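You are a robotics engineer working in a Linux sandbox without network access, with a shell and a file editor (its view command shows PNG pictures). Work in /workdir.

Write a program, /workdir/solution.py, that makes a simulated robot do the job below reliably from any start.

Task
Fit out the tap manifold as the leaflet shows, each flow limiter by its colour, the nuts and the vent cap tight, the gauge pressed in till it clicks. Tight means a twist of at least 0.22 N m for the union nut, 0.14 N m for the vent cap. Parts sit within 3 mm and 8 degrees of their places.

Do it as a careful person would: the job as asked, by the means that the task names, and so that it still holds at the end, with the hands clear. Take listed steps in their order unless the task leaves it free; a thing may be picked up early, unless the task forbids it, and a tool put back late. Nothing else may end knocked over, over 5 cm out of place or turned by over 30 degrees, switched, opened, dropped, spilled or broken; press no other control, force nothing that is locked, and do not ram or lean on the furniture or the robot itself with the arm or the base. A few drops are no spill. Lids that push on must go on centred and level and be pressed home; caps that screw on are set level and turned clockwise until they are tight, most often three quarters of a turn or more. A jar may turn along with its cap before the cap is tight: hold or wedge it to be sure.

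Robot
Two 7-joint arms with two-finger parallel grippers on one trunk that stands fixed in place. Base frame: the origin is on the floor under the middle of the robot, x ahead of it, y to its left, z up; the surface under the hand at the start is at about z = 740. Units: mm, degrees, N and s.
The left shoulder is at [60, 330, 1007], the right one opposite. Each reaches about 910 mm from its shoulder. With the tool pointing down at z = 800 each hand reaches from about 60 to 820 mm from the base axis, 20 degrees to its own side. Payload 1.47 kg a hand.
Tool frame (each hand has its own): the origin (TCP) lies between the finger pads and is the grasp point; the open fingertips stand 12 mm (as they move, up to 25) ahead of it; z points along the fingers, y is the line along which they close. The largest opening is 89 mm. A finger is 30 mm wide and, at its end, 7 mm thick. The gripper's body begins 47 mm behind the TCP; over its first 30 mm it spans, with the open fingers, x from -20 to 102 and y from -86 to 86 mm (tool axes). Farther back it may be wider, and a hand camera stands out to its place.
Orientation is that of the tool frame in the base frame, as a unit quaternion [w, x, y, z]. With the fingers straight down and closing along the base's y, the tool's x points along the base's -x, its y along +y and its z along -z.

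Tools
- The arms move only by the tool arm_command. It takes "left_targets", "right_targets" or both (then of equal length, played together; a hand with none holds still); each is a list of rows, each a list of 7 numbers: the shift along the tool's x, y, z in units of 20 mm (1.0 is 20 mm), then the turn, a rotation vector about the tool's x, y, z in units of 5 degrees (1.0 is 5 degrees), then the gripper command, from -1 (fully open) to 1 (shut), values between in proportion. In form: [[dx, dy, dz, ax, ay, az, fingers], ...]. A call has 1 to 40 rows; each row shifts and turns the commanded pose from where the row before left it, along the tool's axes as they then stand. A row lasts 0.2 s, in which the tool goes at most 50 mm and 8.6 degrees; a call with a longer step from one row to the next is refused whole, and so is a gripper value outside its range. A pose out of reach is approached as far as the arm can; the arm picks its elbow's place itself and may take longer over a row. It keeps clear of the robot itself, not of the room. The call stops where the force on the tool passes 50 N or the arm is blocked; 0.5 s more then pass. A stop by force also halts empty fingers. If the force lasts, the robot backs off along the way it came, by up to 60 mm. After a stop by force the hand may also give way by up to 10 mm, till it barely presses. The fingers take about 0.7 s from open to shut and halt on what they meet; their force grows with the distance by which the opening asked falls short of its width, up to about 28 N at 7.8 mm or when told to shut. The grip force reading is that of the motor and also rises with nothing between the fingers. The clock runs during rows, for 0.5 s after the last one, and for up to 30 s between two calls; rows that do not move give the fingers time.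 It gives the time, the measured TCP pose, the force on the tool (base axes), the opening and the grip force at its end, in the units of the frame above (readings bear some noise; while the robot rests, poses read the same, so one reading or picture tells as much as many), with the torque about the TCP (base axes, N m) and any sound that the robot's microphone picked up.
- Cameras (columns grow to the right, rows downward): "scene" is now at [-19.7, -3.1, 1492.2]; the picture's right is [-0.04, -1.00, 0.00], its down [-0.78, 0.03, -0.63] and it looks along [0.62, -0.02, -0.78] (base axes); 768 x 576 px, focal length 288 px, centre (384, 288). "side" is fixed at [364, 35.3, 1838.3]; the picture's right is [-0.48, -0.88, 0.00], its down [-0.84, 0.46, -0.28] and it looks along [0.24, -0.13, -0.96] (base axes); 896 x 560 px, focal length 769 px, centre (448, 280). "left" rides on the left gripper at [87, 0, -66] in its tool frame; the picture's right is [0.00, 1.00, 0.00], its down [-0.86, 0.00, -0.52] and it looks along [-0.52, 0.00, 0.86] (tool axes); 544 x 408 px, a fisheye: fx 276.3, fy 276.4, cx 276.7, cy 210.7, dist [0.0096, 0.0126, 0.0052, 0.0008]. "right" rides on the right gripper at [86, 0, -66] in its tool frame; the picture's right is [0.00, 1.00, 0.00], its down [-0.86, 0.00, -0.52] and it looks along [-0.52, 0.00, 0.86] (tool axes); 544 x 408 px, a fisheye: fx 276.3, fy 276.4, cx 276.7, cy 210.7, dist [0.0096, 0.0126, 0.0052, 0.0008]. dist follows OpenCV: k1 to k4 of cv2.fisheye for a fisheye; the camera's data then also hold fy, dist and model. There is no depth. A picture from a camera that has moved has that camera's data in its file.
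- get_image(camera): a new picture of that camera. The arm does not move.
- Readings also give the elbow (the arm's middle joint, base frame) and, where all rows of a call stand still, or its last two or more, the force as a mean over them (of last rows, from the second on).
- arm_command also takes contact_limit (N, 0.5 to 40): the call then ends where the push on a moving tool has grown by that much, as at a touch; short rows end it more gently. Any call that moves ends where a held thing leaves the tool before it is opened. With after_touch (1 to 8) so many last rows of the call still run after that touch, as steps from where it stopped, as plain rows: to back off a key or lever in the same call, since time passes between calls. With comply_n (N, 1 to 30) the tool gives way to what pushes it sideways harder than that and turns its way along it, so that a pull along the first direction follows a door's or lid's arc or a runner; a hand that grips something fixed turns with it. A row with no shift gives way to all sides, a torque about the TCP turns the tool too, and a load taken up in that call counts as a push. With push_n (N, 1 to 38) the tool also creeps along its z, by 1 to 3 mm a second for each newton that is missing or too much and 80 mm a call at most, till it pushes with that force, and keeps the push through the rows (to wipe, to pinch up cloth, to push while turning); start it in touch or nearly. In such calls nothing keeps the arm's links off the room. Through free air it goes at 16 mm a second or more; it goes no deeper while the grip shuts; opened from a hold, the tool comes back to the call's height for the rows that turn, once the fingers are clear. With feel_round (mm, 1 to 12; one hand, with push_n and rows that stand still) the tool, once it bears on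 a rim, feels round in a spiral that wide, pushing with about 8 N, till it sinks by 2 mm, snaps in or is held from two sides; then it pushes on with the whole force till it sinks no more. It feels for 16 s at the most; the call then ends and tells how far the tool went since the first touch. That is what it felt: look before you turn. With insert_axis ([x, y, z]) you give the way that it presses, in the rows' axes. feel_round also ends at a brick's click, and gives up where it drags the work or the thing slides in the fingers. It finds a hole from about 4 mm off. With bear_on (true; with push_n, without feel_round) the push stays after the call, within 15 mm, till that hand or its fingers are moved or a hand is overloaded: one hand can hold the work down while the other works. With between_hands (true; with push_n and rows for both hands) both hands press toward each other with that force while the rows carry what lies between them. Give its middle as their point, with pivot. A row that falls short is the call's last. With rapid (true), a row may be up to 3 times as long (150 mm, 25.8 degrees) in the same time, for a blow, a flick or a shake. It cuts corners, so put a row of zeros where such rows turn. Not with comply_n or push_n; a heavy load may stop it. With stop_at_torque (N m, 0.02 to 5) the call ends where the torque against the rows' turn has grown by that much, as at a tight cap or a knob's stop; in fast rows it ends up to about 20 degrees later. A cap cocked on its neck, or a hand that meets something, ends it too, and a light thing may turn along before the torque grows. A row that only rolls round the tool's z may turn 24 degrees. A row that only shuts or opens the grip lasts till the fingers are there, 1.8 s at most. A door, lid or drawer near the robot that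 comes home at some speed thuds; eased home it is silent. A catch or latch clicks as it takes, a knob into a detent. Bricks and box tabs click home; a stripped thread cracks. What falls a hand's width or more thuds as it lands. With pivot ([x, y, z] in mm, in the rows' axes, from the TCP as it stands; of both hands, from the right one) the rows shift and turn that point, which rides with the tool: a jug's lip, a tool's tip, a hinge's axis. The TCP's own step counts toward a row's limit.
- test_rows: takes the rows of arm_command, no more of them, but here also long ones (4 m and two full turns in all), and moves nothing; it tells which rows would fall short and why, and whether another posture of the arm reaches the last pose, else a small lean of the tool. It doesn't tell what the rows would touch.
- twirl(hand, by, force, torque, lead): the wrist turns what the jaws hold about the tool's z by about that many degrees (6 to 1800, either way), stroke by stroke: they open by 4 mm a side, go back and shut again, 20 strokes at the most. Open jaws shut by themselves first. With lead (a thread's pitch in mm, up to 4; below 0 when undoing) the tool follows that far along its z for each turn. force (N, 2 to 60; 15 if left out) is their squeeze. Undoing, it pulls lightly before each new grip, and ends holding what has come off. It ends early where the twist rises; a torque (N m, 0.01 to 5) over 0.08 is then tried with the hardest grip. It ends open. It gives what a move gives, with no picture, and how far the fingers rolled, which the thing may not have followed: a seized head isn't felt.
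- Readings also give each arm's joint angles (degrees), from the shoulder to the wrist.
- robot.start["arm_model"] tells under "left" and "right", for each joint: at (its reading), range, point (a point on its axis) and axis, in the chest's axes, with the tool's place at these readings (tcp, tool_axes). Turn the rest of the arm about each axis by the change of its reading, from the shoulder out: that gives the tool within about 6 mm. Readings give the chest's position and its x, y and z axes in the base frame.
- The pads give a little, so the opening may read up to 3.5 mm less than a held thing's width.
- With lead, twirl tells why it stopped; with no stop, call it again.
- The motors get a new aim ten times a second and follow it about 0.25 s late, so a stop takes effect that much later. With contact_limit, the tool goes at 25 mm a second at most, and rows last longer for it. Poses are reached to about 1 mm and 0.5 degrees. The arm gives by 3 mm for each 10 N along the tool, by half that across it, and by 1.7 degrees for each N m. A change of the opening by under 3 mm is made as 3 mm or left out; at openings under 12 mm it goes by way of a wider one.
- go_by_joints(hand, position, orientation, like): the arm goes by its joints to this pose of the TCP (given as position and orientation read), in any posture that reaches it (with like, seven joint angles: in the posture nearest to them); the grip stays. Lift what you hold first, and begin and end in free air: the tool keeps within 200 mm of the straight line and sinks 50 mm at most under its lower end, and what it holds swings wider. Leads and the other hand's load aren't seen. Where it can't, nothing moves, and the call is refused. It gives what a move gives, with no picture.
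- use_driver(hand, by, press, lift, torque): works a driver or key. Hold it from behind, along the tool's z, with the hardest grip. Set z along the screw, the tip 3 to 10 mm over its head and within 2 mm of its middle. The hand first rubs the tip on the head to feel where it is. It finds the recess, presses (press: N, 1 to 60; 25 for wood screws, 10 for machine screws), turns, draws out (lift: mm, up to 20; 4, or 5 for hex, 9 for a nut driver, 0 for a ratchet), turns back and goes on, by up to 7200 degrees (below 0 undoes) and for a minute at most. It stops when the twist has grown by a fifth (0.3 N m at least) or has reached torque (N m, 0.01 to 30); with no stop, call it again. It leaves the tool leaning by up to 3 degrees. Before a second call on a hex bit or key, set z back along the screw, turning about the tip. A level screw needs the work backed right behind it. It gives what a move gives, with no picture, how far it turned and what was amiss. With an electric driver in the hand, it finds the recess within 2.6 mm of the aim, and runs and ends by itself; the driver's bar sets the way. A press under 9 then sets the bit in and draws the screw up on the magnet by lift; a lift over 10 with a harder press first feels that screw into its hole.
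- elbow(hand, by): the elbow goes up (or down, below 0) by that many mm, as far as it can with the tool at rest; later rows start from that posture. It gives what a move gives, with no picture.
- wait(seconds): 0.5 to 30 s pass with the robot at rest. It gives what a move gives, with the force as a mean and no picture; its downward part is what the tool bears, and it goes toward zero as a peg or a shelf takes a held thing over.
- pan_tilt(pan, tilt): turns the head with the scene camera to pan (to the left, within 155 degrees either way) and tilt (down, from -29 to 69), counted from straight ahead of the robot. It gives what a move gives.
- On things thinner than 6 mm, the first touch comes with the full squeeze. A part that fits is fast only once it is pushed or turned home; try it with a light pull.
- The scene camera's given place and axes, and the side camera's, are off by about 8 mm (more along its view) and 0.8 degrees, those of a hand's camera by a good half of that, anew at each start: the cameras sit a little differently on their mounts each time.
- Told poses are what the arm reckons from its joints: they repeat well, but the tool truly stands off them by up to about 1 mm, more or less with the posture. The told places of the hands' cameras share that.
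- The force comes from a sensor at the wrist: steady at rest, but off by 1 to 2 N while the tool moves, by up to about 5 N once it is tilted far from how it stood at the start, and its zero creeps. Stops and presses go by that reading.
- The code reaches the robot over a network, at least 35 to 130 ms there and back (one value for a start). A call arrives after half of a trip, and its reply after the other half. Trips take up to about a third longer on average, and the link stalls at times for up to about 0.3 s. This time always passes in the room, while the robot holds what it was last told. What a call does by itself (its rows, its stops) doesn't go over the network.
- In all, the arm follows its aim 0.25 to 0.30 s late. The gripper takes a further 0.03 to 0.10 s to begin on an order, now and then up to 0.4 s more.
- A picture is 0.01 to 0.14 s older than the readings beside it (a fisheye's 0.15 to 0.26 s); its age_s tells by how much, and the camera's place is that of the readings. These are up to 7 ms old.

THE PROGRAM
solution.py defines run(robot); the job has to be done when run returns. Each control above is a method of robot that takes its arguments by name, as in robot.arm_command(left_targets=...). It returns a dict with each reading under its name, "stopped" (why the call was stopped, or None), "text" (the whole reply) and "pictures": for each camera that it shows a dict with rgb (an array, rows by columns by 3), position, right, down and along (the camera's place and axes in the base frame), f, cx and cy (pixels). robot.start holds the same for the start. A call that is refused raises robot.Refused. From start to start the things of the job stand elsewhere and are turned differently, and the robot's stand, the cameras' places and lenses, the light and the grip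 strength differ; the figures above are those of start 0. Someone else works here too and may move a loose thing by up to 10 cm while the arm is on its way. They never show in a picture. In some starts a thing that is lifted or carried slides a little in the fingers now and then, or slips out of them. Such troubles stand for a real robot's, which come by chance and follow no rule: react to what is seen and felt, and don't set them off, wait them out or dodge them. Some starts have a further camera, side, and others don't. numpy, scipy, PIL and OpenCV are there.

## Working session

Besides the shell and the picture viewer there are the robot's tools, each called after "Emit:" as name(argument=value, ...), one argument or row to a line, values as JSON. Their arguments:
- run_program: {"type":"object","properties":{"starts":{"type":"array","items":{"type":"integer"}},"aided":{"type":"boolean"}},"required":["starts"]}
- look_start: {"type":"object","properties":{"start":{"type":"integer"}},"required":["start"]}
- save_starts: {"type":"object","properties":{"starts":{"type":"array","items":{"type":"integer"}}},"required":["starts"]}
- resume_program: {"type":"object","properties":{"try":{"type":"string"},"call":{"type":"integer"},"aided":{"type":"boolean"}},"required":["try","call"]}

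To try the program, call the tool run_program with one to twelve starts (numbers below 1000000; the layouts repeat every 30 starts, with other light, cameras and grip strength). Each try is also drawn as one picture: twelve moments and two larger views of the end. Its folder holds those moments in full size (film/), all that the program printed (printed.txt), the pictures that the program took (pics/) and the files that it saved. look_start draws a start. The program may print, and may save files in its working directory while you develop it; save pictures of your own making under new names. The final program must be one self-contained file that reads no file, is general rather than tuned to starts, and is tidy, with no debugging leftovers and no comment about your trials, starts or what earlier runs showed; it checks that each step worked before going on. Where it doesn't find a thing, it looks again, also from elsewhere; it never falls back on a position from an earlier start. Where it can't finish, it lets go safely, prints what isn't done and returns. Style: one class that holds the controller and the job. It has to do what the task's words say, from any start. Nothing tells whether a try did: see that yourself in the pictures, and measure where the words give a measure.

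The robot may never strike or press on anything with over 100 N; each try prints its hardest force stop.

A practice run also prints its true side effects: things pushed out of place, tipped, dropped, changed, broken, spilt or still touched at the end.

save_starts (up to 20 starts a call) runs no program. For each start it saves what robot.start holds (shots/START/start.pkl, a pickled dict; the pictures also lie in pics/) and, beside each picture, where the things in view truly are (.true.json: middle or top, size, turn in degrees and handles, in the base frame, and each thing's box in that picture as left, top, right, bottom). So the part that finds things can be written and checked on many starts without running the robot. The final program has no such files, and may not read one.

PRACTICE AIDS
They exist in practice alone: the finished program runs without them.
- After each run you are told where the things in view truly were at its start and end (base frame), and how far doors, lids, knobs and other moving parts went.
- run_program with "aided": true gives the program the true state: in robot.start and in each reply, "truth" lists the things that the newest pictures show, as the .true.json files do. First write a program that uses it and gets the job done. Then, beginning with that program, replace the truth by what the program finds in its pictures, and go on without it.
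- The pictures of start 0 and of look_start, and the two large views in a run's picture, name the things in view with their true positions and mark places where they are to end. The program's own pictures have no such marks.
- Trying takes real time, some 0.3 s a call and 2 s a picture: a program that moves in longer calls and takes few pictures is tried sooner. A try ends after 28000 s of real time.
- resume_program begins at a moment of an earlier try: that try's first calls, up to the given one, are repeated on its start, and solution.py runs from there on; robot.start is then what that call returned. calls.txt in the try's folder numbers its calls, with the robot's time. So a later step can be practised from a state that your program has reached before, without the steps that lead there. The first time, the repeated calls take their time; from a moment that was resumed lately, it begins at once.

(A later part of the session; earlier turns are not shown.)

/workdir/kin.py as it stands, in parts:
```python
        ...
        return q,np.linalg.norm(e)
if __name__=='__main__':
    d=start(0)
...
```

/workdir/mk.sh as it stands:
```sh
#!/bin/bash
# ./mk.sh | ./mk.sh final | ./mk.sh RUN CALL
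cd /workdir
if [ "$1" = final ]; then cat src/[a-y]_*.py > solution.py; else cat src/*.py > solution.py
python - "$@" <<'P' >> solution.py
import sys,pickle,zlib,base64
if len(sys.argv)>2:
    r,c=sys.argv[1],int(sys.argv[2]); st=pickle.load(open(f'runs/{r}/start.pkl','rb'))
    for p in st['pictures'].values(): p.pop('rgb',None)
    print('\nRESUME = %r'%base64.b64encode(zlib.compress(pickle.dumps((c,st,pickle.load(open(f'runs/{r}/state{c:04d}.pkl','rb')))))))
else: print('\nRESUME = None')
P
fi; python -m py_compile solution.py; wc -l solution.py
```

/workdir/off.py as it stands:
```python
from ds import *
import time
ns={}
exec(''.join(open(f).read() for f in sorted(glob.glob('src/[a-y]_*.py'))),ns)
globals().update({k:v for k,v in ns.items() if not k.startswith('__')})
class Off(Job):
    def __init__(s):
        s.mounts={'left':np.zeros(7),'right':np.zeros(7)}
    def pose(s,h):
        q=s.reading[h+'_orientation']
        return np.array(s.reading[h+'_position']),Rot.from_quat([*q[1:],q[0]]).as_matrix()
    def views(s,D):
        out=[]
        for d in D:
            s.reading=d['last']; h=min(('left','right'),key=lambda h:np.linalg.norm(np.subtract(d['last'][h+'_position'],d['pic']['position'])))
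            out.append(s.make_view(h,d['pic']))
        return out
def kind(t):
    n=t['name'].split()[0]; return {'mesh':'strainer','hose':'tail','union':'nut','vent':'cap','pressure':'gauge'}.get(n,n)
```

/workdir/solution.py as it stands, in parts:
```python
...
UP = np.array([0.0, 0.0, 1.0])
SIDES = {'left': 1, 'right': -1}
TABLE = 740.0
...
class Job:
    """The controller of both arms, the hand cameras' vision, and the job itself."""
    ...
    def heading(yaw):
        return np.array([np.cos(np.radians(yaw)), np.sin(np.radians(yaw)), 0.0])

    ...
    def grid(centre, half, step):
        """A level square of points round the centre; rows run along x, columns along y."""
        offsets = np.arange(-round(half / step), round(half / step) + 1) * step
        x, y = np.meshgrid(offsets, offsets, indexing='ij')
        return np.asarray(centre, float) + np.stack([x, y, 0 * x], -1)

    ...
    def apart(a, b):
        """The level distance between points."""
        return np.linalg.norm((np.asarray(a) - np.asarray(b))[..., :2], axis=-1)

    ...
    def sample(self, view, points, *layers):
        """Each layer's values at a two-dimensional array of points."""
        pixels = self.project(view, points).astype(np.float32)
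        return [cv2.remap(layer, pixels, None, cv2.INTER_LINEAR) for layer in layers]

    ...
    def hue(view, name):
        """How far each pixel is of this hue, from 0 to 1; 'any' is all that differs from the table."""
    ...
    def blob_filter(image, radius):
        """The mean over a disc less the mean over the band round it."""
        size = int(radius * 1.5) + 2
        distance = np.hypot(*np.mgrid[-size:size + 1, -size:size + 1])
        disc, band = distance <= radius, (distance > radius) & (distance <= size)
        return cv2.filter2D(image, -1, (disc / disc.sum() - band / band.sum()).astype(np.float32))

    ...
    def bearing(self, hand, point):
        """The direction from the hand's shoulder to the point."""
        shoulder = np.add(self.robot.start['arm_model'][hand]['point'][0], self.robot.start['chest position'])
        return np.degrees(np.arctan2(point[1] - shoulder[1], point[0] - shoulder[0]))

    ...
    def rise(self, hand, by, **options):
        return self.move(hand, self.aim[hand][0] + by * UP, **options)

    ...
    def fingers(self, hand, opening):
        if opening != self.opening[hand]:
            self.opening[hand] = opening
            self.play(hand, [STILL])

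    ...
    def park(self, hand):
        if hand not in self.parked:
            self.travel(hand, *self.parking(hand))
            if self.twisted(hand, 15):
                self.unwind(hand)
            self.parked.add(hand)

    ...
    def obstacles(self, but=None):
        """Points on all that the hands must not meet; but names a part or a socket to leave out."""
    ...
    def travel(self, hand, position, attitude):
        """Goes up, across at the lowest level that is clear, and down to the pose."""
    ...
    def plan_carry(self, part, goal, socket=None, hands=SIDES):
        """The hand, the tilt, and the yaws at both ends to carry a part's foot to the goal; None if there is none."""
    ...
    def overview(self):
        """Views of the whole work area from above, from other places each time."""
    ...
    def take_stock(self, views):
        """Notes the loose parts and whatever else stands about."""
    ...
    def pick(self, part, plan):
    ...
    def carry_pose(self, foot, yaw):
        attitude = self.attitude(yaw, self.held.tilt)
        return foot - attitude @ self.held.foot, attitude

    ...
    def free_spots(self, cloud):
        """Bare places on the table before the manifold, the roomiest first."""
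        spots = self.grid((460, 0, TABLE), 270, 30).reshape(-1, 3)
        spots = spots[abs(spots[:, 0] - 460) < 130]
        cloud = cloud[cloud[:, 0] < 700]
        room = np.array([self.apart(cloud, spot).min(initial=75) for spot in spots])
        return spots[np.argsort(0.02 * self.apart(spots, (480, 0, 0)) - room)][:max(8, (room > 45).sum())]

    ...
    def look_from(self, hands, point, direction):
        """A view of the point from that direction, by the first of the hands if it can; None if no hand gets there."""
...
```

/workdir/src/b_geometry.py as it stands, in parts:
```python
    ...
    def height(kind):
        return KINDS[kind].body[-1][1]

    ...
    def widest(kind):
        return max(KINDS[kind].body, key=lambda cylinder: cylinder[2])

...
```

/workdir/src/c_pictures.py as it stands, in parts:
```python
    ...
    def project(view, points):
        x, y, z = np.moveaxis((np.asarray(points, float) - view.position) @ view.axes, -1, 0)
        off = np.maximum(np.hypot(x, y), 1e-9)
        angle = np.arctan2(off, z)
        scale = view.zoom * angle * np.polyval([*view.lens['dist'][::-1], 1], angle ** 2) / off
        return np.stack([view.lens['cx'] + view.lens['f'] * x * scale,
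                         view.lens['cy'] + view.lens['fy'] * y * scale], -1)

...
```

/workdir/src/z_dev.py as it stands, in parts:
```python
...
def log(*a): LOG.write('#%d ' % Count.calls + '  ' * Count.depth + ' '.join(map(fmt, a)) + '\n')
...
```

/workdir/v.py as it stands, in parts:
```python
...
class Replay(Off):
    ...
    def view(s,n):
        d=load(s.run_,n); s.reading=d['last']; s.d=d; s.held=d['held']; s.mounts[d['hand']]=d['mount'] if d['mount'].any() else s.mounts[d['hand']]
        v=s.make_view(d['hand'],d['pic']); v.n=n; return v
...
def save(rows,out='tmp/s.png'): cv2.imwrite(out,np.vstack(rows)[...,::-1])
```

```bash
cd /workdir; for r in runs/022*; do grep "DATA\|SETB\|FAIL\|STOP\|fingers\|unwind" $r/log.txt | sed "s/'name'.*'centre'/c/; s/'size.*'yaw'/yaw/; s/'foot_top.*//" | cut -c1-230; done; cat > t11.py <<'E'
from v import *
import re,sys
def data(runs):
    for r in runs:
        for l in open(f'runs/{r}/log.txt'):
            m=re.match(r'#\d+ +DATA (\S+) (\w+) \((.*?)\) \[(.*?)\] \[(.*?)\] (.*)',l)
            if m: yield r,m[1],m[2],list(map(int,m[3].split())),np.array(m[4].split(),float),np.array(m[5].split(),float),eval(m[6])
def crop(j,v,pt,half=22,size=170,gamma=0.8):
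    u=j.project(v,pt); r=half*v.lens['f']/np.linalg.norm(v.position-pt)
    M=np.array([[size/2/r,0,size/2-u[0]*size/2/r],[0,size/2/r,size/2-u[1]*size/2/r]])
    im=cv2.warpAffine(v.lens['rgb'],M,(size,size),flags=cv2.INTER_CUBIC); im=(255*(im/255.)**gamma).astype(np.uint8); cv2.putText(im,str(v.n),(3,14),0,.5,(255,255,0),1); return im
if __name__=='__main__':
  cols=[]
  for r in sys.argv[1:]:
    j=Replay(r); rows=[]
    for _,lab,k,ns,mid,ax,t in data([r]):
        pt=np.array(t['centre']) if t else mid
        ims=[crop(j,j.view(n),pt,max(j.height(k)*0.8,j.widest(k)[2]*1.7)) for n in ns]; ims+=[0*ims[0]]*(4-len(ims)); rows.append(np.hstack(ims))
    cols.append(rows)
  rows=sum(cols,[]); h=(len(rows)+2)//3; rows+=[0*rows[0]]*(3*h-len(rows))
  save([np.hstack([rows[i],rows[i+h],rows[i+2*h]]) for i in range(h)])
E
python t11.py 022_start2 022_start4
```

```text
#0 unwind left
#1 unwind right
#129     fingers left 0 -> None [ 517.3 -154.8  769.5] e[ 0.1  0.3 -0.7] F[0.1, -0.2, 0.4] T[0.04, 0.0, -0.01] op15.8 
#136     lead [ 434.9 -126.   744.8] -> False [ 418.9 -106.   766.5] e[0. 0. 0.] F[0.5, -0.3, 0.8] T[-0.02, -0.02, -0.04] op15.8 STOP the force on the tool changed by as much as was asked; the commanded 
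#155 DATA 0 green (35 36 37 38) [ 429.9 -119.8  748. ] [-0.6  0.8  0. ] {c: [429.0, -119.0, 748.0], yaw: 39.0, 'tilt': 90, 
#162     fingers left 0 -> None [ 434.7 -125.9  767.3] e[-0.3  0.3 -0.9] F[-0.2, -0.2, 0.2] T[0.03, -0.03, 0.0] op15.5 
#170       fingers left 26 -> None [390.8 -80.5 764.3] e[-0.1 -1.7  1. ] F[-0.8, -1.2, 2.6] T[0.0, -0.03, -0.03] op25.1 
#175 unwind left
#190 EXPFAIL green the left hand did not get through
#192 unwind left
#200     fingers right 0 -> None [465.2  -5.5 768.8] e[-0.4 -0.3 -0.9] F[0.0, 0.0, 0.3] T[0.02, -0.02, 0.01] op15.8 
#207     lead [496.5 157.3 744.8] -> False [479.6 138.  766.5] e[0. 0. 0.] F[1.2, 0.2, 1.3] T[0.02, 0.05, 0.09] op15.8 STOP the force on the tool changed by as much as was asked; the commanded 
#224 unwind right
#235 DATA 0 strainer (43 44 45 46) [489.8 149.8 748. ] [-0.7 -0.7  0. ] {c: [487.0, 149.0, 748.0], yaw: -46.0, 'tilt': 91, 
#244     fingers right 0 -> None [491.6 154.  768.8] e[-0.3 -0.4  0.8] F[-0.1, -0.2, 0.1] T[0.05, -0.01, 0.02] op15.8 
#251     lead [492.5 152.8 758.5] -> False [478.9 137.2 766.5] e[0. 0. 0.] F[1.1, -0.1, 0.9] T[0.03, 0.06, 0.1] op15.8 STOP the force on the tool changed by as much as was asked; the commanded 
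#267 DATA -90 strainer (48 49 50) [490. 150. 750.] [-0. -0. -1.] {c: [484.0, 145.0, 750.0], yaw: -111.0, 'tilt': 180, 
#269   unwind right
#277     fingers right 0 -> None [477.  135.1 769.4] e[-0.7  0.5 -0.3] F[0.1, -0.2, 0.1] T[0.03, 0.01, 0.01] op0.0 
#281     SETBACK grip the strainer was not gripped well
#281   SETBACK turn_over the strainer was not gripped well
#281 EXPFAIL strainer the strainer was not gripped well
#283 unwind right
#291     fingers right 0 -> None [534.2 -59.2 769.9] e[-0.4  0.3 -0.6] F[0.4, -0.1, 0.2] T[0.01, 0.07, 0.02] op33.3 
#298     lead [498.4 159.3 753.5] -> False [478.3 136.8 766.4] e[0. 0. 0.] F[1.3, 0.2, 0.4] T[0.05, 0.04, 0.09] op33.3 STOP the force on the tool changed by as much as was asked; the commanded 
#322 DATA 0 nut (53 54 55 56) [490.  150.  756.5] [-0.7 -0.7  0. ] {c: [491.0, 147.0, 756.0], yaw: 139.0, 'tilt': 90, 
#324   unwind right
#332     fingers left 0 -> None [498.2 155.2 771.1] e[-0.4 -0.3  0.3] F[0.4, 0.0, -0.2] T[-0.02, 0.05, -0.02] op34.0 
#339     lead [490.8 149.7 763.1] -> False [477.1 155.  765.2] e[0. 0. 0.] F[0.3, -0.3, 0.7] T[-0.03, -0.08, 0.01] op34.0 STOP the force on the tool changed by as much as was asked; the commanded 
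#354 unwind left
#359 DATA -90 nut (58 59 60) [490.  150.  752.5] [-0. -0. -1.] {c: [490.0, 150.0, 752.0], yaw: 140.0, 'tilt': 180, 
#361   unwind right
#369     fingers right 0 -> None [486.1 143.6 770.2] e[ 0.   0.2 -0.1] F[0.3, 0.0, 0.2] T[0.01, -0.01, 0.01] op33.3 
#376     lead [481.7 140.7 755.3] -> False [477.6 137.8 766.3] e[0. 0. 0.] F[1.2, -0.2, 0.5] T[0.06, 0.04, 0.12] op33.3 STOP the force on the tool changed by as much as was asked; the commanded 
#401 unwind right
#406 DATA 0 nut (62 63 64 65) [490.  150.  756.5] [0.7 0.7 0. ] {c: [485.0, 151.0, 756.0], yaw: -42.0, 'tilt': 90, 
#415     fingers left 0 -> None [493.  159.6 770.7] e[ 0.3 -0.1  0.1] F[0.1, -0.1, -0.3] T[-0.02, -0.02, 0.02] op34.0 
#422     lead [489.3 150.3 738. ] -> False [477.4 155.2 765.8] e[0. 0. 0.] F[0.3, -0.2, 0.7] T[0.0, 0.01, 0.01] op34.0 STOP the force on the tool changed by as much as was asked; the commanded 
#441 DATA 90 nut (67 68 69) [490.  150.  752.5] [0. 0. 1.] {c: [489.0, 150.0, 752.0], yaw: -112.0, 'tilt': 0, 
#443 unwind right
#0 unwind left
#1 unwind right
#131     fingers left 0 -> None [433.1  -3.7 770.2] e[-0.2 -0.4 -0.1] F[-0.1, 0.0, 0.5] T[-0.01, -0.03, 0.01] op0.0 
#135     SETBACK grip the green was not gripped well
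#135   SETBACK turn_over the green was not gripped well
#135 EXPFAIL green the green was not gripped well
#137 unwind left
#144     fingers left 0 -> None [589.1  16.  769.5] e[-0.1 -0.6 -0.1] F[0.2, -0.2, 0.8] T[0.03, 0.0, 0.01] op15.2 
#151     lead [437.2  -6.5 744.8] -> False [418.9  10.5 767. ] e[0. 0. 0.] F[0.3, -0.1, 1.6] T[0.05, 0.05, -0.02] op15.2 STOP the force on the tool changed by as much as was asked; the commanded 
#181 DATA 0 strainer (36 37 38 39) [429.8   0.2 748. ] [-0.7  0.7  0. ] {c: [427.0, 0.0, 748.0], yaw: 48.0, 'tilt': 91, 
#188     fingers left 0 -> None [432.2  -4.5 767.9] e[-0.2  0.4 -0.1] F[0.3, -0.2, 1.0] T[0.04, 0.04, 0.0] op16.0 
#195     lead [432.8  -2.5 758.5] -> False [419.4   9.4 765.6] e[0. 0. 0.] F[0.2, -0.1, 1.4] T[0.07, 0.08, 0.01] op16.0 STOP the force on the tool changed by as much as was asked; the commanded 
#211 DATA -90 strainer (41 42 43) [430.   0. 750.] [-0. -0. -1.] {c: [427.0, 2.0, 750.0], yaw: 48.0, 'tilt': 180, 
#218     fingers left 0 -> None [437.8  -4.3 769.6] e[ 0.1 -0.1 -0.1] F[0.1, 0.0, 0.7] T[0.0, 0.02, 0.01] op15.6 
#225     lead [422.7   6.5 749.4] -> False [417.8  10.7 767. ] e[0. 0. 0.] F[0.2, -0.3, 1.9] T[0.06, 0.09, -0.02] op15.6 STOP the force on the tool changed by as much as was asked; the commanded 
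#240 unwind left
#251 DATA 0 strainer (45 46 47 48) [430.2  -0.2 748. ] [ 0.7 -0.7  0. ] {c: [430.0, 2.0, 748.0], yaw: 48.0, 'tilt': 91, 
#260     fingers left 0 -> None [435.4  -1.7 767.5] e[-0.1  1.  -0.4] F[0.5, -0.1, 0.5] T[0.02, 0.08, 0.01] op16.0 
#267     lead [427.2   2.5 740. ] -> False [418.4  10.2 765.7] e[0. 0. 0.] F[0.3, 0.0, 1.4] T[0.05, 0.07, -0.02] op16.0 STOP the force on the tool changed by as much as was asked; the commanded 
#283 DATA 90 strainer (50 51 52) [430.   0. 750.] [0. 0. 1.] {c: [425.0, 4.0, 750.0], yaw: 48.0, 'tilt': 0, 
#285   unwind left
#293     fingers right 0 -> None [507.4  63.1 769.8] e[ 0.   0.1 -0.4] F[-1.5, -0.2, 0.7] T[0.02, -0.14, 0.0] op33.2 
#300     move right [506.8  19.7 763.1] -> False [507.5  19.1 765.2] e[0. 0. 0.] F[-3.8, -1.3, 2.1] T[-0.05, -0.07, -0.19] op33.2 STOP the force on the tool changed by as much as was asked; the commanded 
#300     lead [529.8  37.7 753.5] -> False [507.5  19.1 765.2] e[0. 0. 0.] F[-3.8, -1.3, 2.1] T[-0.05, -0.07, -0.19] op33.2 STOP the force on the tool changed by as much as was asked; the commanded 
#301       fingers right 43 -> None [507.5  19.  765.3] e[ 0.  -0.1  0.1] F[-4.1, -0.8, 2.1] T[-0.1, -0.04, -0.25] op42.8 
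#317 unwind right
#325 DATA 0 nut (54 55 56 57) [520.   30.  756.5] [-0.8 -0.6  0. ] {c: [519.0, 32.0, 756.0], yaw: -53.0, 'tilt': 90, 
#327   unwind right
#335     fingers left 0 -> None [528.2  39.2 770.8] e[ 0.  -0.1  0.1] F[0.2, 0.0, 0.7] T[0.02, 0.01, 0.01] op34.0 
#342     lead [520.7  29.5 763. ] -> False [509.   37.1 765.4] e[0. 0. 0.] F[0.9, -0.4, 1.0] T[0.05, 0.09, 0.0] op34.0 STOP the force on the tool changed by as much as was asked; the commanded 
#365 DATA -90 nut (59 60 61) [520.   30.  752.5] [-0. -0. -1.] {c: [520.0, 29.0, 752.0], yaw: -51.0, 'tilt': 180, 
#367   unwind left
#375     fingers right 0 -> None [524.6  36.5 770.5] e[0.6 0.6 0.1] F[2.0, 1.2, -0.6] T[-0.19, 0.29, -0.06] op32.4 
#382     move right [506.3  19.3 764.3] -> False [507.1  20.  768.4] e[0. 0. 0.] F[-3.9, -1.2, 1.9] T[-0.06, -0.06, -0.21] op32.4 STOP the force on the tool changed by as much as was asked; the commanded 
#382     lead [510.2  22.3 755.2] -> False [507.1  20.  768.4] e[0. 0. 0.] F[-3.9, -1.2, 1.9] T[-0.06, -0.06, -0.21] op32.4 STOP the force on the tool changed by as much as was asked; the commanded 
#383       fingers right 43 -> None [506.1  19.9 768.3] e[-1.  -0.1 -0.1] F[-4.4, -1.1, 1.8] T[-0.03, -0.08, -0.21] op42.8 
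#407 unwind right
#412 DATA 0 nut (63 64 65 66) [520.   30.  756.5] [0.8 0.6 0. ] {c: [516.0, 34.0, 756.0], yaw: -51.0, 'tilt': 90, 
#421     fingers left 0 -> None [525.   42.2 770.4] e[-0.1  1.  -0.1] F[0.1, -0.1, 0.7] T[0.01, 0.01, 0.02] op34.0 
#445 DATA 90 nut (68 69 70) [520.   30.  752.5] [0. 0. 1.] {c: [520.0, 30.0, 752.0], yaw: -122.0, 'tilt': 0, 
#447 unwind left
```

View /workdir/tmp/s.png

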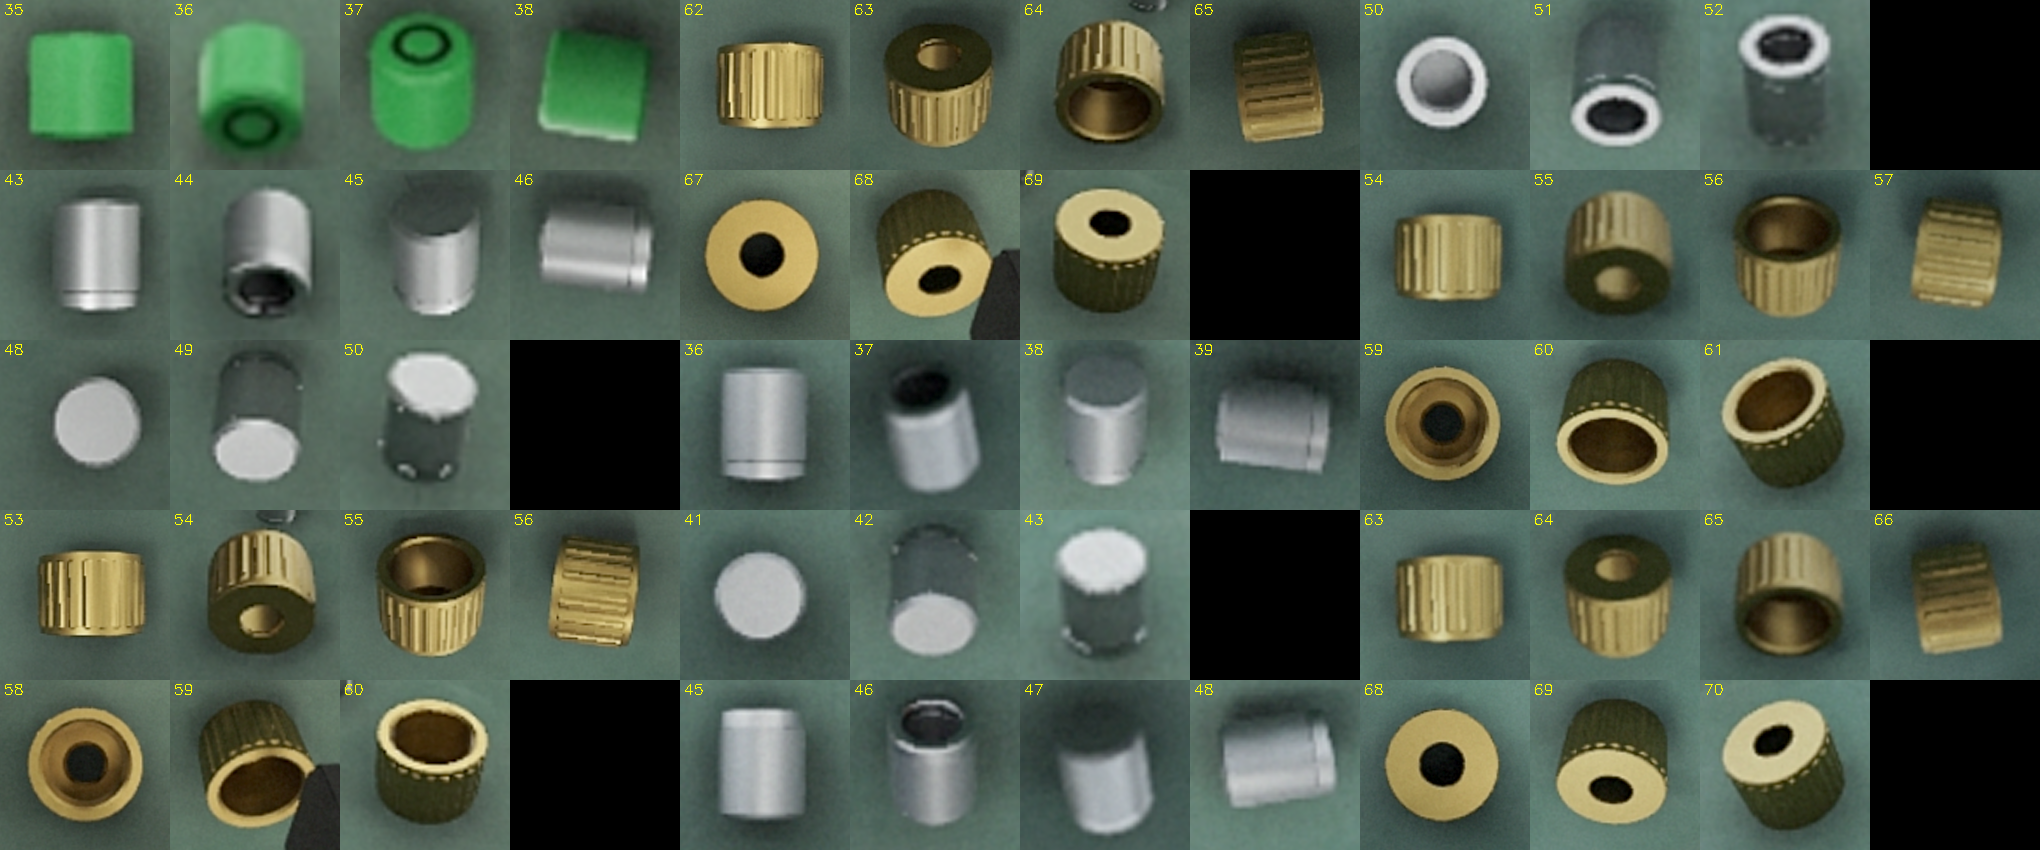

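```bash
cd /workdir; sed -n '/^#170/,/^#192/p' runs/022_start2/log.txt | cut -c1-200; cat > x4.py <<'E'

def find_true(self, kind, near):
    names = {'tail': 'hose', 'cap': 'vent', 'gauge': 'gauge', 'nut': 'nut', 'strainer': 'strainer'}
    T = [t for t in self.robot.truth if names.get(kind, kind) in t['name'] and all(self.apart(t['centre'], p.foot) > 6 for p in self.parts)]
    return min(T, key=lambda t: self.apart(t['centre'], near)) if T else None
def blob(self, view, kind, near):
    pts = self.grid(np.append(near[:2], TABLE + 12), 110, 2)
    a, c = self.sample(view, pts, self.hue(view, 'red' if kind == 'cap' else 'any'), view.clear)
    a = a * c
    for p in self.parts: a = a * (self.apart(pts, p.foot) > 32)
    b = self.blob_filter(a.astype(np.float32), 7 if kind != 'gauge' else 10) - 0.002 * self.apart(pts, near)
    return pts.reshape(-1, 3)[b.argmax()]
def experiment(self):
    rng = np.random.default_rng(int(self.sockets[0, 1] * 1000) % 1000)
    for kind, dt, h in EXP:
        try:
            part = min((p for p in self.parts if p.kind == kind and p.axis is UP), key=lambda p: self.apart(p.foot, (480, 0, 0)))
        except ValueError: continue
        try:
            spot = self.free_spots(self.obstacles(but=part))[0]
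            plan = self.plan_carry(part, spot)
            self.pick(part, plan)
            hand = plan.hand
            self.travel(hand, *self.carry_pose(spot + 60 * UP, plan.goal_yaw))
            self.held.tilt = plan.tilt + dt if plan.tilt + dt < 58 else plan.tilt - dt
            self.travel(hand, *self.carry_pose(spot + h * UP, self.bearing(hand, spot)))
            self.held = None
            self.fingers(hand, 80); self.rise(hand, 60)
            v = self.look_from([hand], spot + 100 * UP, UP)
            t = find_true(self, kind, spot)
            mid = np.array(t['centre']) if t and self.apart(t['centre'], spot) < 150 else blob(self, v, kind, spot)
            self.parts.append(SimpleNamespace(kind=kind, foot=np.append(mid[:2], TABLE), axis=UP * 1.0, score=1))
            ns = []
            for a, e in ((0, 89), (0, 45), (90, 45), (180, 45), (270, 45)):
                try: v = self.look_from([hand], mid, self.heading(a) * np.cos(np.radians(e)) + UP * np.sin(np.radians(e)))
                except Setback as e: log('LOOKFAIL', e); v = None
                if v: ns.append(v.n)
            log('DATA', 'drop', kind, ns, mid, UP, str(t))
        except Setback as e:
            log('EXPFAIL', kind, e); self.held = None
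            for h in SIDES: self.park(h)
            self.take_stock(self.overview())
Job.fit_out = experiment
Job.read_leaflet = lambda self: None
EXP = [('tail', 42, 35), ('cap', 42, 70), ('gauge', 25, 45), ('tail', 30, 80)]
E
./mk.sh; cat x4.py >> solution.py
```

```text
#170       fingers left 26 -> None [390.8 -80.5 764.3] e[-0.1 -1.7  1. ] F[-0.8, -1.2, 2.6] T[0.0, -0.03, -0.03] op25.1 
#175 unwind left
#190 move left [256.4 -83.1 998.9] R -> False [263.  -51.4 996.7] e[0. 0. 0.] F[0.4, -0.3, 0.0] T[-0.02, 0.03, 0.05] op88.8 
#190 EXPFAIL green the left hand did not get through
#192 unwind left
1352 solution.py
```

Emit:
run_program(
  starts=[10,11,12,13,14,15],
  aided=true,
)

```text
start 10: the program ran to its end; ended at 180 s after 142 calls; force stops 0; side effects: none; picture: runs/023_start10/film.png
truly, at the start (base frame, mm): mesh strainer middle [617.0, 130.0, 750.0], turned -20.0 degrees; green flow limiter middle [455.0, 44.0, 748.0], turned -138.0 degrees; hose tail middle [558.0, 364.0, 760.0], turned 169.0 degrees; mesh strainer middle [568.0, 250.0, 750.0], turned 30.0 degrees; orange flow limiter middle [624.0, -258.0, 748.0], turned -115.0 degrees; hose tail middle [790.0, 35.0, 760.0], turned -3.0 degrees; mesh strainer middle [631.0, 381.0, 750.0], turned 127.0 degrees; blue flow limiter middle [407.0, 25.0, 748.0], turned 103.0 degrees; hose tail middle [793.0, 211.0, 760.0], turned -166.0 degrees; mesh strainer middle [561.0, 126.0, 750.0], turned -123.0 degrees; green flow limiter middle [421.0, -169.0, 748.0], turned -154.0 degrees; hose tail middle [492.0, 259.0, 760.0], turned -93.0 degrees; union nut middle [539.0, 73.0, 752.0], turned -147.0 degrees; union nut middle [591.0, -55.0, 752.0], turned -56.0 degrees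; union nut middle [583.0, -137.0, 752.0], turned 27.0 degrees; union nut middle [709.0, -268.0, 752.0], turned -177.0 degrees
truly, at the end (base frame, mm): mesh strainer middle [617.0, 130.0, 750.0], turned -20.0 degrees; green flow limiter middle [455.0, 44.0, 748.0], turned -138.0 degrees; hose tail middle [558.0, 364.0, 760.0], turned 169.0 degrees; mesh strainer middle [568.0, 250.0, 750.0], turned 30.0 degrees; orange flow limiter middle [624.0, -258.0, 748.0], turned -115.0 degrees; hose tail middle [790.0, 35.0, 760.0], turned -3.0 degrees; mesh strainer middle [631.0, 381.0, 750.0], turned 127.0 degrees; blue flow limiter middle [407.0, 25.0, 748.0], turned 103.0 degrees; hose tail middle [793.0, 211.0, 760.0], turned -166.0 degrees; mesh strainer middle [561.0, 126.0, 750.0], turned -123.0 degrees; green flow limiter middle [421.0, -169.0, 748.0], turned -154.0 degrees; hose tail middle [492.0, 258.0, 760.0], turned -93.0 degrees; union nut middle [539.0, 73.0, 752.0], turned -147.0 degrees; union nut middle [591.0, -55.0, 752.0], turned -56.0 degrees; union nut middle [583.0, -137.0, 752.0], turned 27.0 degrees; union nut middle [709.0, -268.0, 752.0], turned -177.0 degrees
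Not done: the right hand did not get through

start 11: the program ran to its end; ended at 397 s after 304 calls; force stops 0; side effects: none; picture: runs/023_start11/film.png
truly, at the start (base frame, mm): mesh strainer middle [673.0, 353.0, 750.0], turned -171.0 degrees; green flow limiter middle [661.0, -234.0, 748.0], turned 48.0 degrees; hose tail middle [665.0, 296.0, 760.0], turned 98.0 degrees; mesh strainer middle [557.0, 122.0, 750.0], turned 75.0 degrees; orange flow limiter middle [532.0, -239.0, 748.0], turned -124.0 degrees; hose tail middle [566.0, -38.0, 760.0], turned -155.0 degrees; mesh strainer middle [611.0, -88.0, 750.0], turned 80.0 degrees; blue flow limiter middle [544.0, -92.0, 748.0], turned -106.0 degrees; hose tail middle [503.0, 172.0, 760.0], turned -77.0 degrees; mesh strainer middle [476.0, 274.0, 750.0], turned -74.0 degrees; green flow limiter middle [481.0, -287.0, 748.0], turned 26.0 degrees; hose tail middle [625.0, -2.0, 760.0], turned -17.0 degrees; union nut middle [574.0, 23.0, 752.0], turned -88.0 degrees; union nut middle [659.0, -52.0, 752.0], turned -166.0 degrees; union nut middle [634.0, -152.0, 752.0], turned 56.0 degrees; union nut middle [778.0, -308.0, 752.0], turned -3.0 degrees
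truly, at the end (base frame, mm): mesh strainer middle [673.0, 353.0, 750.0], turned -171.0 degrees; green flow limiter middle [661.0, -234.0, 748.0], turned 48.0 degrees; hose tail middle [665.0, 296.0, 760.0], turned 98.0 degrees; mesh strainer middle [557.0, 122.0, 750.0], turned 75.0 degrees; orange flow limiter middle [532.0, -239.0, 748.0], turned -124.0 degrees; hose tail middle [518.0, -31.0, 750.0], turned 139.0 degrees; mesh strainer middle [611.0, -88.0, 750.0], turned 80.0 degrees; blue flow limiter middle [544.0, -92.0, 748.0], turned -106.0 degrees; hose tail middle [503.0, 172.0, 760.0], turned -77.0 degrees; mesh strainer middle [476.0, 274.0, 750.0], turned -74.0 degrees; green flow limiter middle [481.0, -287.0, 748.0], turned 26.0 degrees; hose tail middle [493.0, -116.0, 750.0], turned 82.0 degrees; union nut middle [574.0, 23.0, 752.0], turned -88.0 degrees; union nut middle [659.0, -52.0, 752.0], turned -166.0 degrees; union nut middle [634.0, -152.0, 752.0], turned 56.0 degrees; union nut middle [778.0, -308.0, 752.0], turned -3.0 degrees

start 12: the program ran to its end; ended at 414 s after 312 calls; force stops 0; side effects: none; picture: runs/023_start12/film.png
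truly, at the start (base frame, mm): mesh strainer middle [489.0, 210.0, 750.0], turned 98.0 degrees; green flow limiter middle [606.0, -53.0, 748.0], turned -115.0 degrees; hose tail middle [828.0, 175.0, 760.0], turned -131.0 degrees; mesh strainer middle [609.0, 375.0, 750.0], turned -120.0 degrees; orange flow limiter middle [502.0, -263.0, 748.0], turned -17.0 degrees; hose tail middle [500.0, 344.0, 760.0], turned 10.0 degrees; mesh strainer middle [679.0, 322.0, 750.0], turned 81.0 degrees; blue flow limiter middle [477.0, -7.0, 748.0], turned 24.0 degrees; hose tail middle [607.0, 27.0, 760.0], turned -8.0 degrees; mesh strainer middle [575.0, 285.0, 750.0], turned -19.0 degrees; green flow limiter middle [628.0, -243.0, 748.0], turned -71.0 degrees; hose tail middle [408.0, 131.0, 760.0], turned 74.0 degrees; union nut middle [557.0, 102.0, 752.0], turned 85.0 degrees; union nut middle [672.0, -62.0, 752.0], turned 83.0 degrees; union nut middle [639.0, -183.0, 752.0], turned -141.0 degrees; union nut middle [718.0, -260.0, 752.0], turned 72.0 degrees
truly, at the end (base frame, mm): mesh strainer middle [489.0, 210.0, 750.0], turned 98.0 degrees; green flow limiter middle [606.0, -53.0, 748.0], turned -115.0 degrees; hose tail middle [828.0, 175.0, 760.0], turned -131.0 degrees; mesh strainer middle [609.0, 375.0, 750.0], turned -120.0 degrees; orange flow limiter middle [502.0, -263.0, 748.0], turned -17.0 degrees; hose tail middle [500.0, 344.0, 760.0], turned 10.0 degrees; mesh strainer middle [679.0, 322.0, 750.0], turned 81.0 degrees; blue flow limiter middle [477.0, -7.0, 748.0], turned 24.0 degrees; hose tail middle [439.0, 48.0, 750.0], turned -90.0 degrees; mesh strainer middle [575.0, 285.0, 750.0], turned -19.0 degrees; green flow limiter middle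 [628.0, -243.0, 748.0], turned -71.0 degrees; hose tail middle [385.0, 116.0, 750.0], turned -109.0 degrees; union nut middle [557.0, 102.0, 752.0], turned 85.0 degrees; union nut middle [672.0, -62.0, 752.0], turned 83.0 degrees; union nut middle [639.0, -183.0, 752.0], turned -141.0 degrees; union nut middle [718.0, -260.0, 752.0], turned 72.0 degrees

start 13: the program ran to its end; ended at 441 s after 317 calls; force stops 0; side effects: none; picture: runs/023_start13/film.png
truly, at the start (base frame, mm): mesh strainer middle [518.0, 123.0, 750.0], turned -151.0 degrees; green flow limiter middle [383.0, 18.0, 748.0], turned -16.0 degrees; hose tail middle [765.0, 289.0, 760.0], turned 123.0 degrees; mesh strainer middle [507.0, 398.0, 750.0], turned -10.0 degrees; orange flow limiter middle [462.0, -109.0, 748.0], turned 45.0 degrees; hose tail middle [410.0, 213.0, 760.0], turned -90.0 degrees; mesh strainer middle [577.0, -8.0, 750.0], turned -12.0 degrees; blue flow limiter middle [516.0, -140.0, 748.0], turned -80.0 degrees; hose tail middle [619.0, 83.0, 760.0], turned 72.0 degrees; mesh strainer middle [748.0, 129.0, 750.0], turned 1.0 degrees; green flow limiter middle [508.0, -248.0, 748.0], turned 65.0 degrees; hose tail middle [521.0, 333.0, 760.0], turned 36.0 degrees; union nut middle [596.0, -57.0, 752.0], turned 79.0 degrees; union nut middle [592.0, -128.0, 752.0], turned -99.0 degrees; union nut middle [695.0, -192.0, 752.0], turned -64.0 degrees; union nut middle [614.0, -285.0, 752.0], turned -96.0 degrees
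truly, at the end (base frame, mm): mesh strainer middle [518.0, 123.0, 750.0], turned -151.0 degrees; green flow limiter middle [383.0, 18.0, 748.0], turned -16.0 degrees; hose tail middle [765.0, 289.0, 760.0], turned 123.0 degrees; mesh strainer middle [507.0, 398.0, 750.0], turned -10.0 degrees; orange flow limiter middle [462.0, -109.0, 748.0], turned 45.0 degrees; hose tail middle [530.0, -75.0, 750.0], turned -81.0 degrees; mesh strainer middle [577.0, -8.0, 750.0], turned -12.0 degrees; blue flow limiter middle [516.0, -140.0, 748.0], turned -80.0 degrees; hose tail middle [525.0, -42.0, 750.0], turned 25.0 degrees; mesh strainer middle [748.0, 129.0, 750.0], turned 1.0 degrees; green flow limiter middle [508.0, -248.0, 748.0], turned 65.0 degrees; hose tail middle [521.0, 333.0, 760.0], turned 36.0 degrees; union nut middle [596.0, -57.0, 752.0], turned 79.0 degrees; union nut middle [592.0, -128.0, 752.0], turned -99.0 degrees; union nut middle [695.0, -192.0, 752.0], turned -64.0 degrees; union nut middle [614.0, -285.0, 752.0], turned -96.0 degrees

start 14: the program crashed; ended at 521 s after 433 calls; force stops 0; side effects: none; picture: runs/023_start14/film.png
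truly, at the start (base frame, mm): mesh strainer middle [559.0, -83.0, 750.0], turned 110.0 degrees; green flow limiter middle [467.0, -230.0, 748.0], turned -160.0 degrees; hose tail middle [558.0, 156.0, 760.0], turned 95.0 degrees; mesh strainer middle [456.0, 100.0, 750.0], turned -93.0 degrees; orange flow limiter middle [415.0, -262.0, 748.0], turned 110.0 degrees; hose tail middle [557.0, -21.0, 760.0], turned 38.0 degrees; mesh strainer middle [784.0, 136.0, 750.0], turned -56.0 degrees; blue flow limiter middle [710.0, -362.0, 748.0], turned 171.0 degrees; hose tail middle [496.0, -128.0, 760.0], turned 30.0 degrees; mesh strainer middle [510.0, 253.0, 750.0], turned -100.0 degrees; green flow limiter middle [505.0, -283.0, 748.0], turned 54.0 degrees; hose tail middle [585.0, 93.0, 760.0], turned -116.0 degrees; union nut middle [602.0, -133.0, 752.0], turned 100.0 degrees; union nut middle [598.0, -215.0, 752.0], turned 70.0 degrees; union nut middle [540.0, -351.0, 752.0], turned -102.0 degrees; union nut middle [641.0, -419.0, 752.0], turned -53.0 degrees
truly, at the end (base frame, mm): mesh strainer middle [559.0, -83.0, 750.0], turned 110.0 degrees; green flow limiter middle [467.0, -230.0, 748.0], turned -160.0 degrees; hose tail middle [558.0, 156.0, 760.0], turned 95.0 degrees; mesh strainer middle [456.0, 100.0, 750.0], turned -93.0 degrees; orange flow limiter middle [415.0, -262.0, 748.0], turned 110.0 degrees; hose tail middle [543.0, 41.0, 750.0], turned 161.0 degrees; mesh strainer middle [784.0, 136.0, 750.0], turned -56.0 degrees; blue flow limiter middle [710.0, -362.0, 748.0], turned 171.0 degrees; hose tail middle [559.0, -22.0, 750.0], turned -30.0 degrees; mesh strainer middle [510.0, 253.0, 750.0], turned -100.0 degrees; green flow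 limiter middle [505.0, -283.0, 748.0], turned 54.0 degrees; hose tail middle [585.0, 93.0, 760.0], turned -116.0 degrees; union nut middle [602.0, -133.0, 752.0], turned 100.0 degrees; union nut middle [598.0, -215.0, 752.0], turned 70.0 degrees; union nut middle [540.0, -351.0, 752.0], turned -102.0 degrees; union nut middle [641.0, -419.0, 752.0], turned -53.0 degrees
solution.py:324: RuntimeWarning: invalid value encountered in sqrt
  row = np.sqrt([np.roll(bores, -shift, (0, 1)) for shift in shifts]).mean(0)
Traceback (most recent call last):
  File "solution.py", line 1348, in run
    Job(proxy).run()
    ~~~~~~~~~~~~~~^^
  File "solution.py", line 1222, in run
    self.fit_out()
    ~~~~~~~~~~~~^^
  File "solution.py", line 1387, in experiment
    try: v = self.look_from([hand], mid, self.heading(a) * np.cos(np.radians(e)) + UP * np.sin(np.radians(e)))
             ~~~~~~~~~~~~~~^^^^^^^^^^^^^^^^^^^^^^^^^^^^^^^^^^^^^^^^^^^^^^^^^^^^^^^^^^^^^^^^^^^^^^^^^^^^^^^^^^^
  File "solution.py", line 1071, in look_from
    self.use(hand)
    ~~~~~~~~^^^^^^
  File "solution.py", line 625, in use
    self.park(other)
    ~~~~~~~~~^^^^^^^
  File "solution.py", line 618, in park
    self.unwind(hand)
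    ~~~~~~~~~~~^^^^^^
  File "solution.py", line 1253, in g
    try: out = f(self, *a, **k)
               ~^^^^^^^^^^^^^^^
  File "solution.py", line 610, in unwind
    self.note(self.robot.go_by_joints(hand=hand, position=position.tolist(), orientation=[w, x, y, z],
              ~~~~~~~~~~~~~~~~~~~~~~~^^^^^^^^^^^^^^^^^^^^^^^^^^^^^^^^^^^^^^^^^^^^^^^^^^^^^^^^^^^^^^^^^
  File "solution.py", line 1329, in g
    Count.calls += 1; out = f(**k)
                            ~^^^^^
Refused: it found no way there; nothing moved

start 15: the program ran to its end; ended at 541 s after 419 calls; force stops 0; side effects: none; picture: runs/023_start15/film.png
truly, at the start (base frame, mm): mesh strainer middle [558.0, 212.0, 750.0], turned 108.0 degrees; green flow limiter middle [425.0, -104.0, 748.0], turned 76.0 degrees; hose tail middle [595.0, 96.0, 760.0], turned -98.0 degrees; mesh strainer middle [595.0, 284.0, 750.0], turned -143.0 degrees; orange flow limiter middle [464.0, -293.0, 748.0], turned -176.0 degrees; hose tail middle [492.0, 102.0, 760.0], turned -177.0 degrees; mesh strainer middle [606.0, 185.0, 750.0], turned 141.0 degrees; blue flow limiter middle [563.0, -144.0, 748.0], turned -111.0 degrees; hose tail middle [426.0, -16.0, 760.0], turned 56.0 degrees; mesh strainer middle [588.0, 13.0, 750.0], turned -83.0 degrees; green flow limiter middle [659.0, -231.0, 748.0], turned -81.0 degrees; hose tail middle [485.0, 297.0, 760.0], turned 89.0 degrees; union nut middle [577.0, -80.0, 752.0], turned -80.0 degrees; union nut middle [513.0, -66.0, 752.0], turned 79.0 degrees; union nut middle [580.0, -259.0, 752.0], turned -178.0 degrees; union nut middle [655.0, -314.0, 752.0], turned -131.0 degrees
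truly, at the end (base frame, mm): mesh strainer middle [558.0, 212.0, 750.0], turned 108.0 degrees; green flow limiter middle [425.0, -104.0, 748.0], turned 76.0 degrees; hose tail middle [595.0, 96.0, 760.0], turned -98.0 degrees; mesh strainer middle [595.0, 284.0, 750.0], turned -143.0 degrees; orange flow limiter middle [464.0, -293.0, 748.0], turned -176.0 degrees; hose tail middle [492.0, 102.0, 760.0], turned -177.0 degrees; mesh strainer middle [606.0, 185.0, 750.0], turned 141.0 degrees; blue flow limiter middle [563.0, -144.0, 748.0], turned -111.0 degrees; hose tail middle [501.0, -32.0, 750.0], turned -52.0 degrees; mesh strainer middle [588.0, 13.0, 750.0], turned -83.0 degrees; green flow limiter middle [659.0, -231.0, 748.0], turned -81.0 degrees; hose tail middle [485.0, 297.0, 760.0], turned 89.0 degrees; union nut middle [577.0, -80.0, 752.0], turned -80.0 degrees; union nut middle [513.0, -66.0, 752.0], turned 79.0 degrees; union nut middle [580.0, -259.0, 752.0], turned -178.0 degrees; union nut middle [655.0, -314.0, 752.0], turned -131.0 degrees
```

```bash
cd /workdir; for r in runs/023*; do echo == $r; grep "DATA\|SETB\|FAIL\|STOP\|False" $r/log.txt | sed "s/'name'.*'centre'/c/; s/'size.*'yaw'/yaw/; s/'foot_top.*//" | cut -c1-200; done; python - <<'E'
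from t11 import *
rows=[]
for r in ['023_start%d'%i for i in range(11,16)]:
    j=Replay(r)
    for _,lab,k,ns,mid,ax,t in data([r]):
        ims=[crop(j,j.view(n),mid,36,130) for n in ns]; ims+=[0*ims[0]]*(5-len(ims)); rows.append((k,np.hstack(ims)))
rows=[r for k,r in sorted(rows,key=lambda x:x[0])]
h=(len(rows)+2)//3; rows+=[0*rows[0]]*(3*h-len(rows))
save([np.hstack([rows[i],rows[i+h],rows[i+2*h]]) for i in range(h)])
E
```

```text
== runs/023_start10
#139 EXPFAIL tail the tail slipped out of the fingers
#140 move right [ 491.   257.3 1000. ] -> False [491.5 257.4 878.2] e[0. 0. 0.] F[0.0, 0.0, 0.4] T[-0.03, 0.01, 0.01] op0.0 STOP the held thing left the tool; the commanded pose is now the measured 
== runs/023_start11
#168 DATA drop tail (37 38 39 40 41) [518. -31. 750.] [0. 0. 1.] {c: [518.0, -31.0, 750.0], yaw: 139.0, 'tilt': 104, 
#210 DATA drop cap (45 46 47 48 49) [494.  34. 752.] [0. 0. 1.] None
#249 move left [239.8  37.8 824. ] R -> False [292.3  93.  824.2] e[0. 0. 0.] F[0.1, 1.0, -0.4] T[-0.15, -0.05, -0.05] op88.8 
#249 LOOKFAIL the left hand did not get through
#256 DATA drop gauge (53 54 55 56) [382.  38. 752.] [0. 0. 1.] None
#302 DATA drop tail (60 61 62 63 64) [ 493. -116.  750.] [0. 0. 1.] {c: [493.0, -116.0, 750.0], yaw: 82.0, 'tilt': 104, 
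== runs/023_start12
#173 DATA drop tail (37 38 39 40 41) [439.  48. 750.] [0. 0. 1.] {c: [439.0, 48.0, 750.0], yaw: -90.0, 'tilt': 104, 
#210 DATA drop cap (45 46 47 48) [ 492. -108.  752.] [0. 0. 1.] None
#261 DATA drop gauge (52 53 54 55 56) [416. -86. 752.] [0. 0. 1.] None
#310 DATA drop tail (60 61 62 63 64) [385. 116. 750.] [0. 0. 1.] {c: [385.0, 116.0, 750.0], yaw: -109.0, 'tilt': 104, 
== runs/023_start13
#169 DATA drop tail (37 38 39 40 41) [525. -42. 750.] [0. 0. 1.] {c: [525.0, -42.0, 750.0], yaw: 25.0, 'tilt': 104, 
#220 DATA drop cap (45 46 47 48 49) [566.  78. 752.] [0. 0. 1.] None
#270 DATA drop gauge (53 54 55 56 57) [410. 130. 752.] [0. 0. 1.] None
#309 move left [ 226.4  -83.5 1000.1] R -> False [ 232.6  -62.3 1000. ] e[0. 0. 0.] F[0.4, -1.5, -1.7] T[0.19, -0.16, 0.2] op88.8 
#309 LOOKFAIL the left hand did not get through
#315 DATA drop tail (61 62 63 64) [370. -90. 752.] [0. 0. 1.] {c: [530.0, -75.0, 750.0], yaw: -81.0, 'tilt': 104, 
== runs/023_start14
#249 DATA drop tail (61 62 63 64 65) [543.  41. 750.] [0. 0. 1.] {c: [543.0, 41.0, 750.0], yaw: 161.0, 'tilt': 104, 
#264 EXPFAIL cap the cap slipped out of the fingers
#380 move left [260.2  30.  799.8] R -> False [310.9  84.2 800.5] e[0. 0. 0.] F[-0.5, 1.4, 1.0] T[-0.02, 0.08, -0.08] op88.3 
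#380 LOOKFAIL the left hand did not get through
#387 DATA drop gauge (95 96 97 98) [402.  30. 752.] [0. 0. 1.] None
== runs/023_start15
#168 DATA drop tail (37 38 39 40 41) [501. -32. 750.] [0. 0. 1.] {c: [501.0, -32.0, 750.0], yaw: -52.0, 'tilt': 104, 
#183 EXPFAIL cap the cap slipped out of the fingers
#319 DATA drop gauge (71 72 73 74 75) [412.  46. 752.] [0. 0. 1.] None
#330   confirm {kind=tail foot=[506.8 -23.4 740. ] axis=[0. 0. 1.] score=0.61} {cost=0.53 hand=right tilt=15 yaw=58.47 goal_yaw=46.99} -> False
#330   SETBACK pick the tail is not where it was
#330 EXPFAIL tail the tail is not where it was
```

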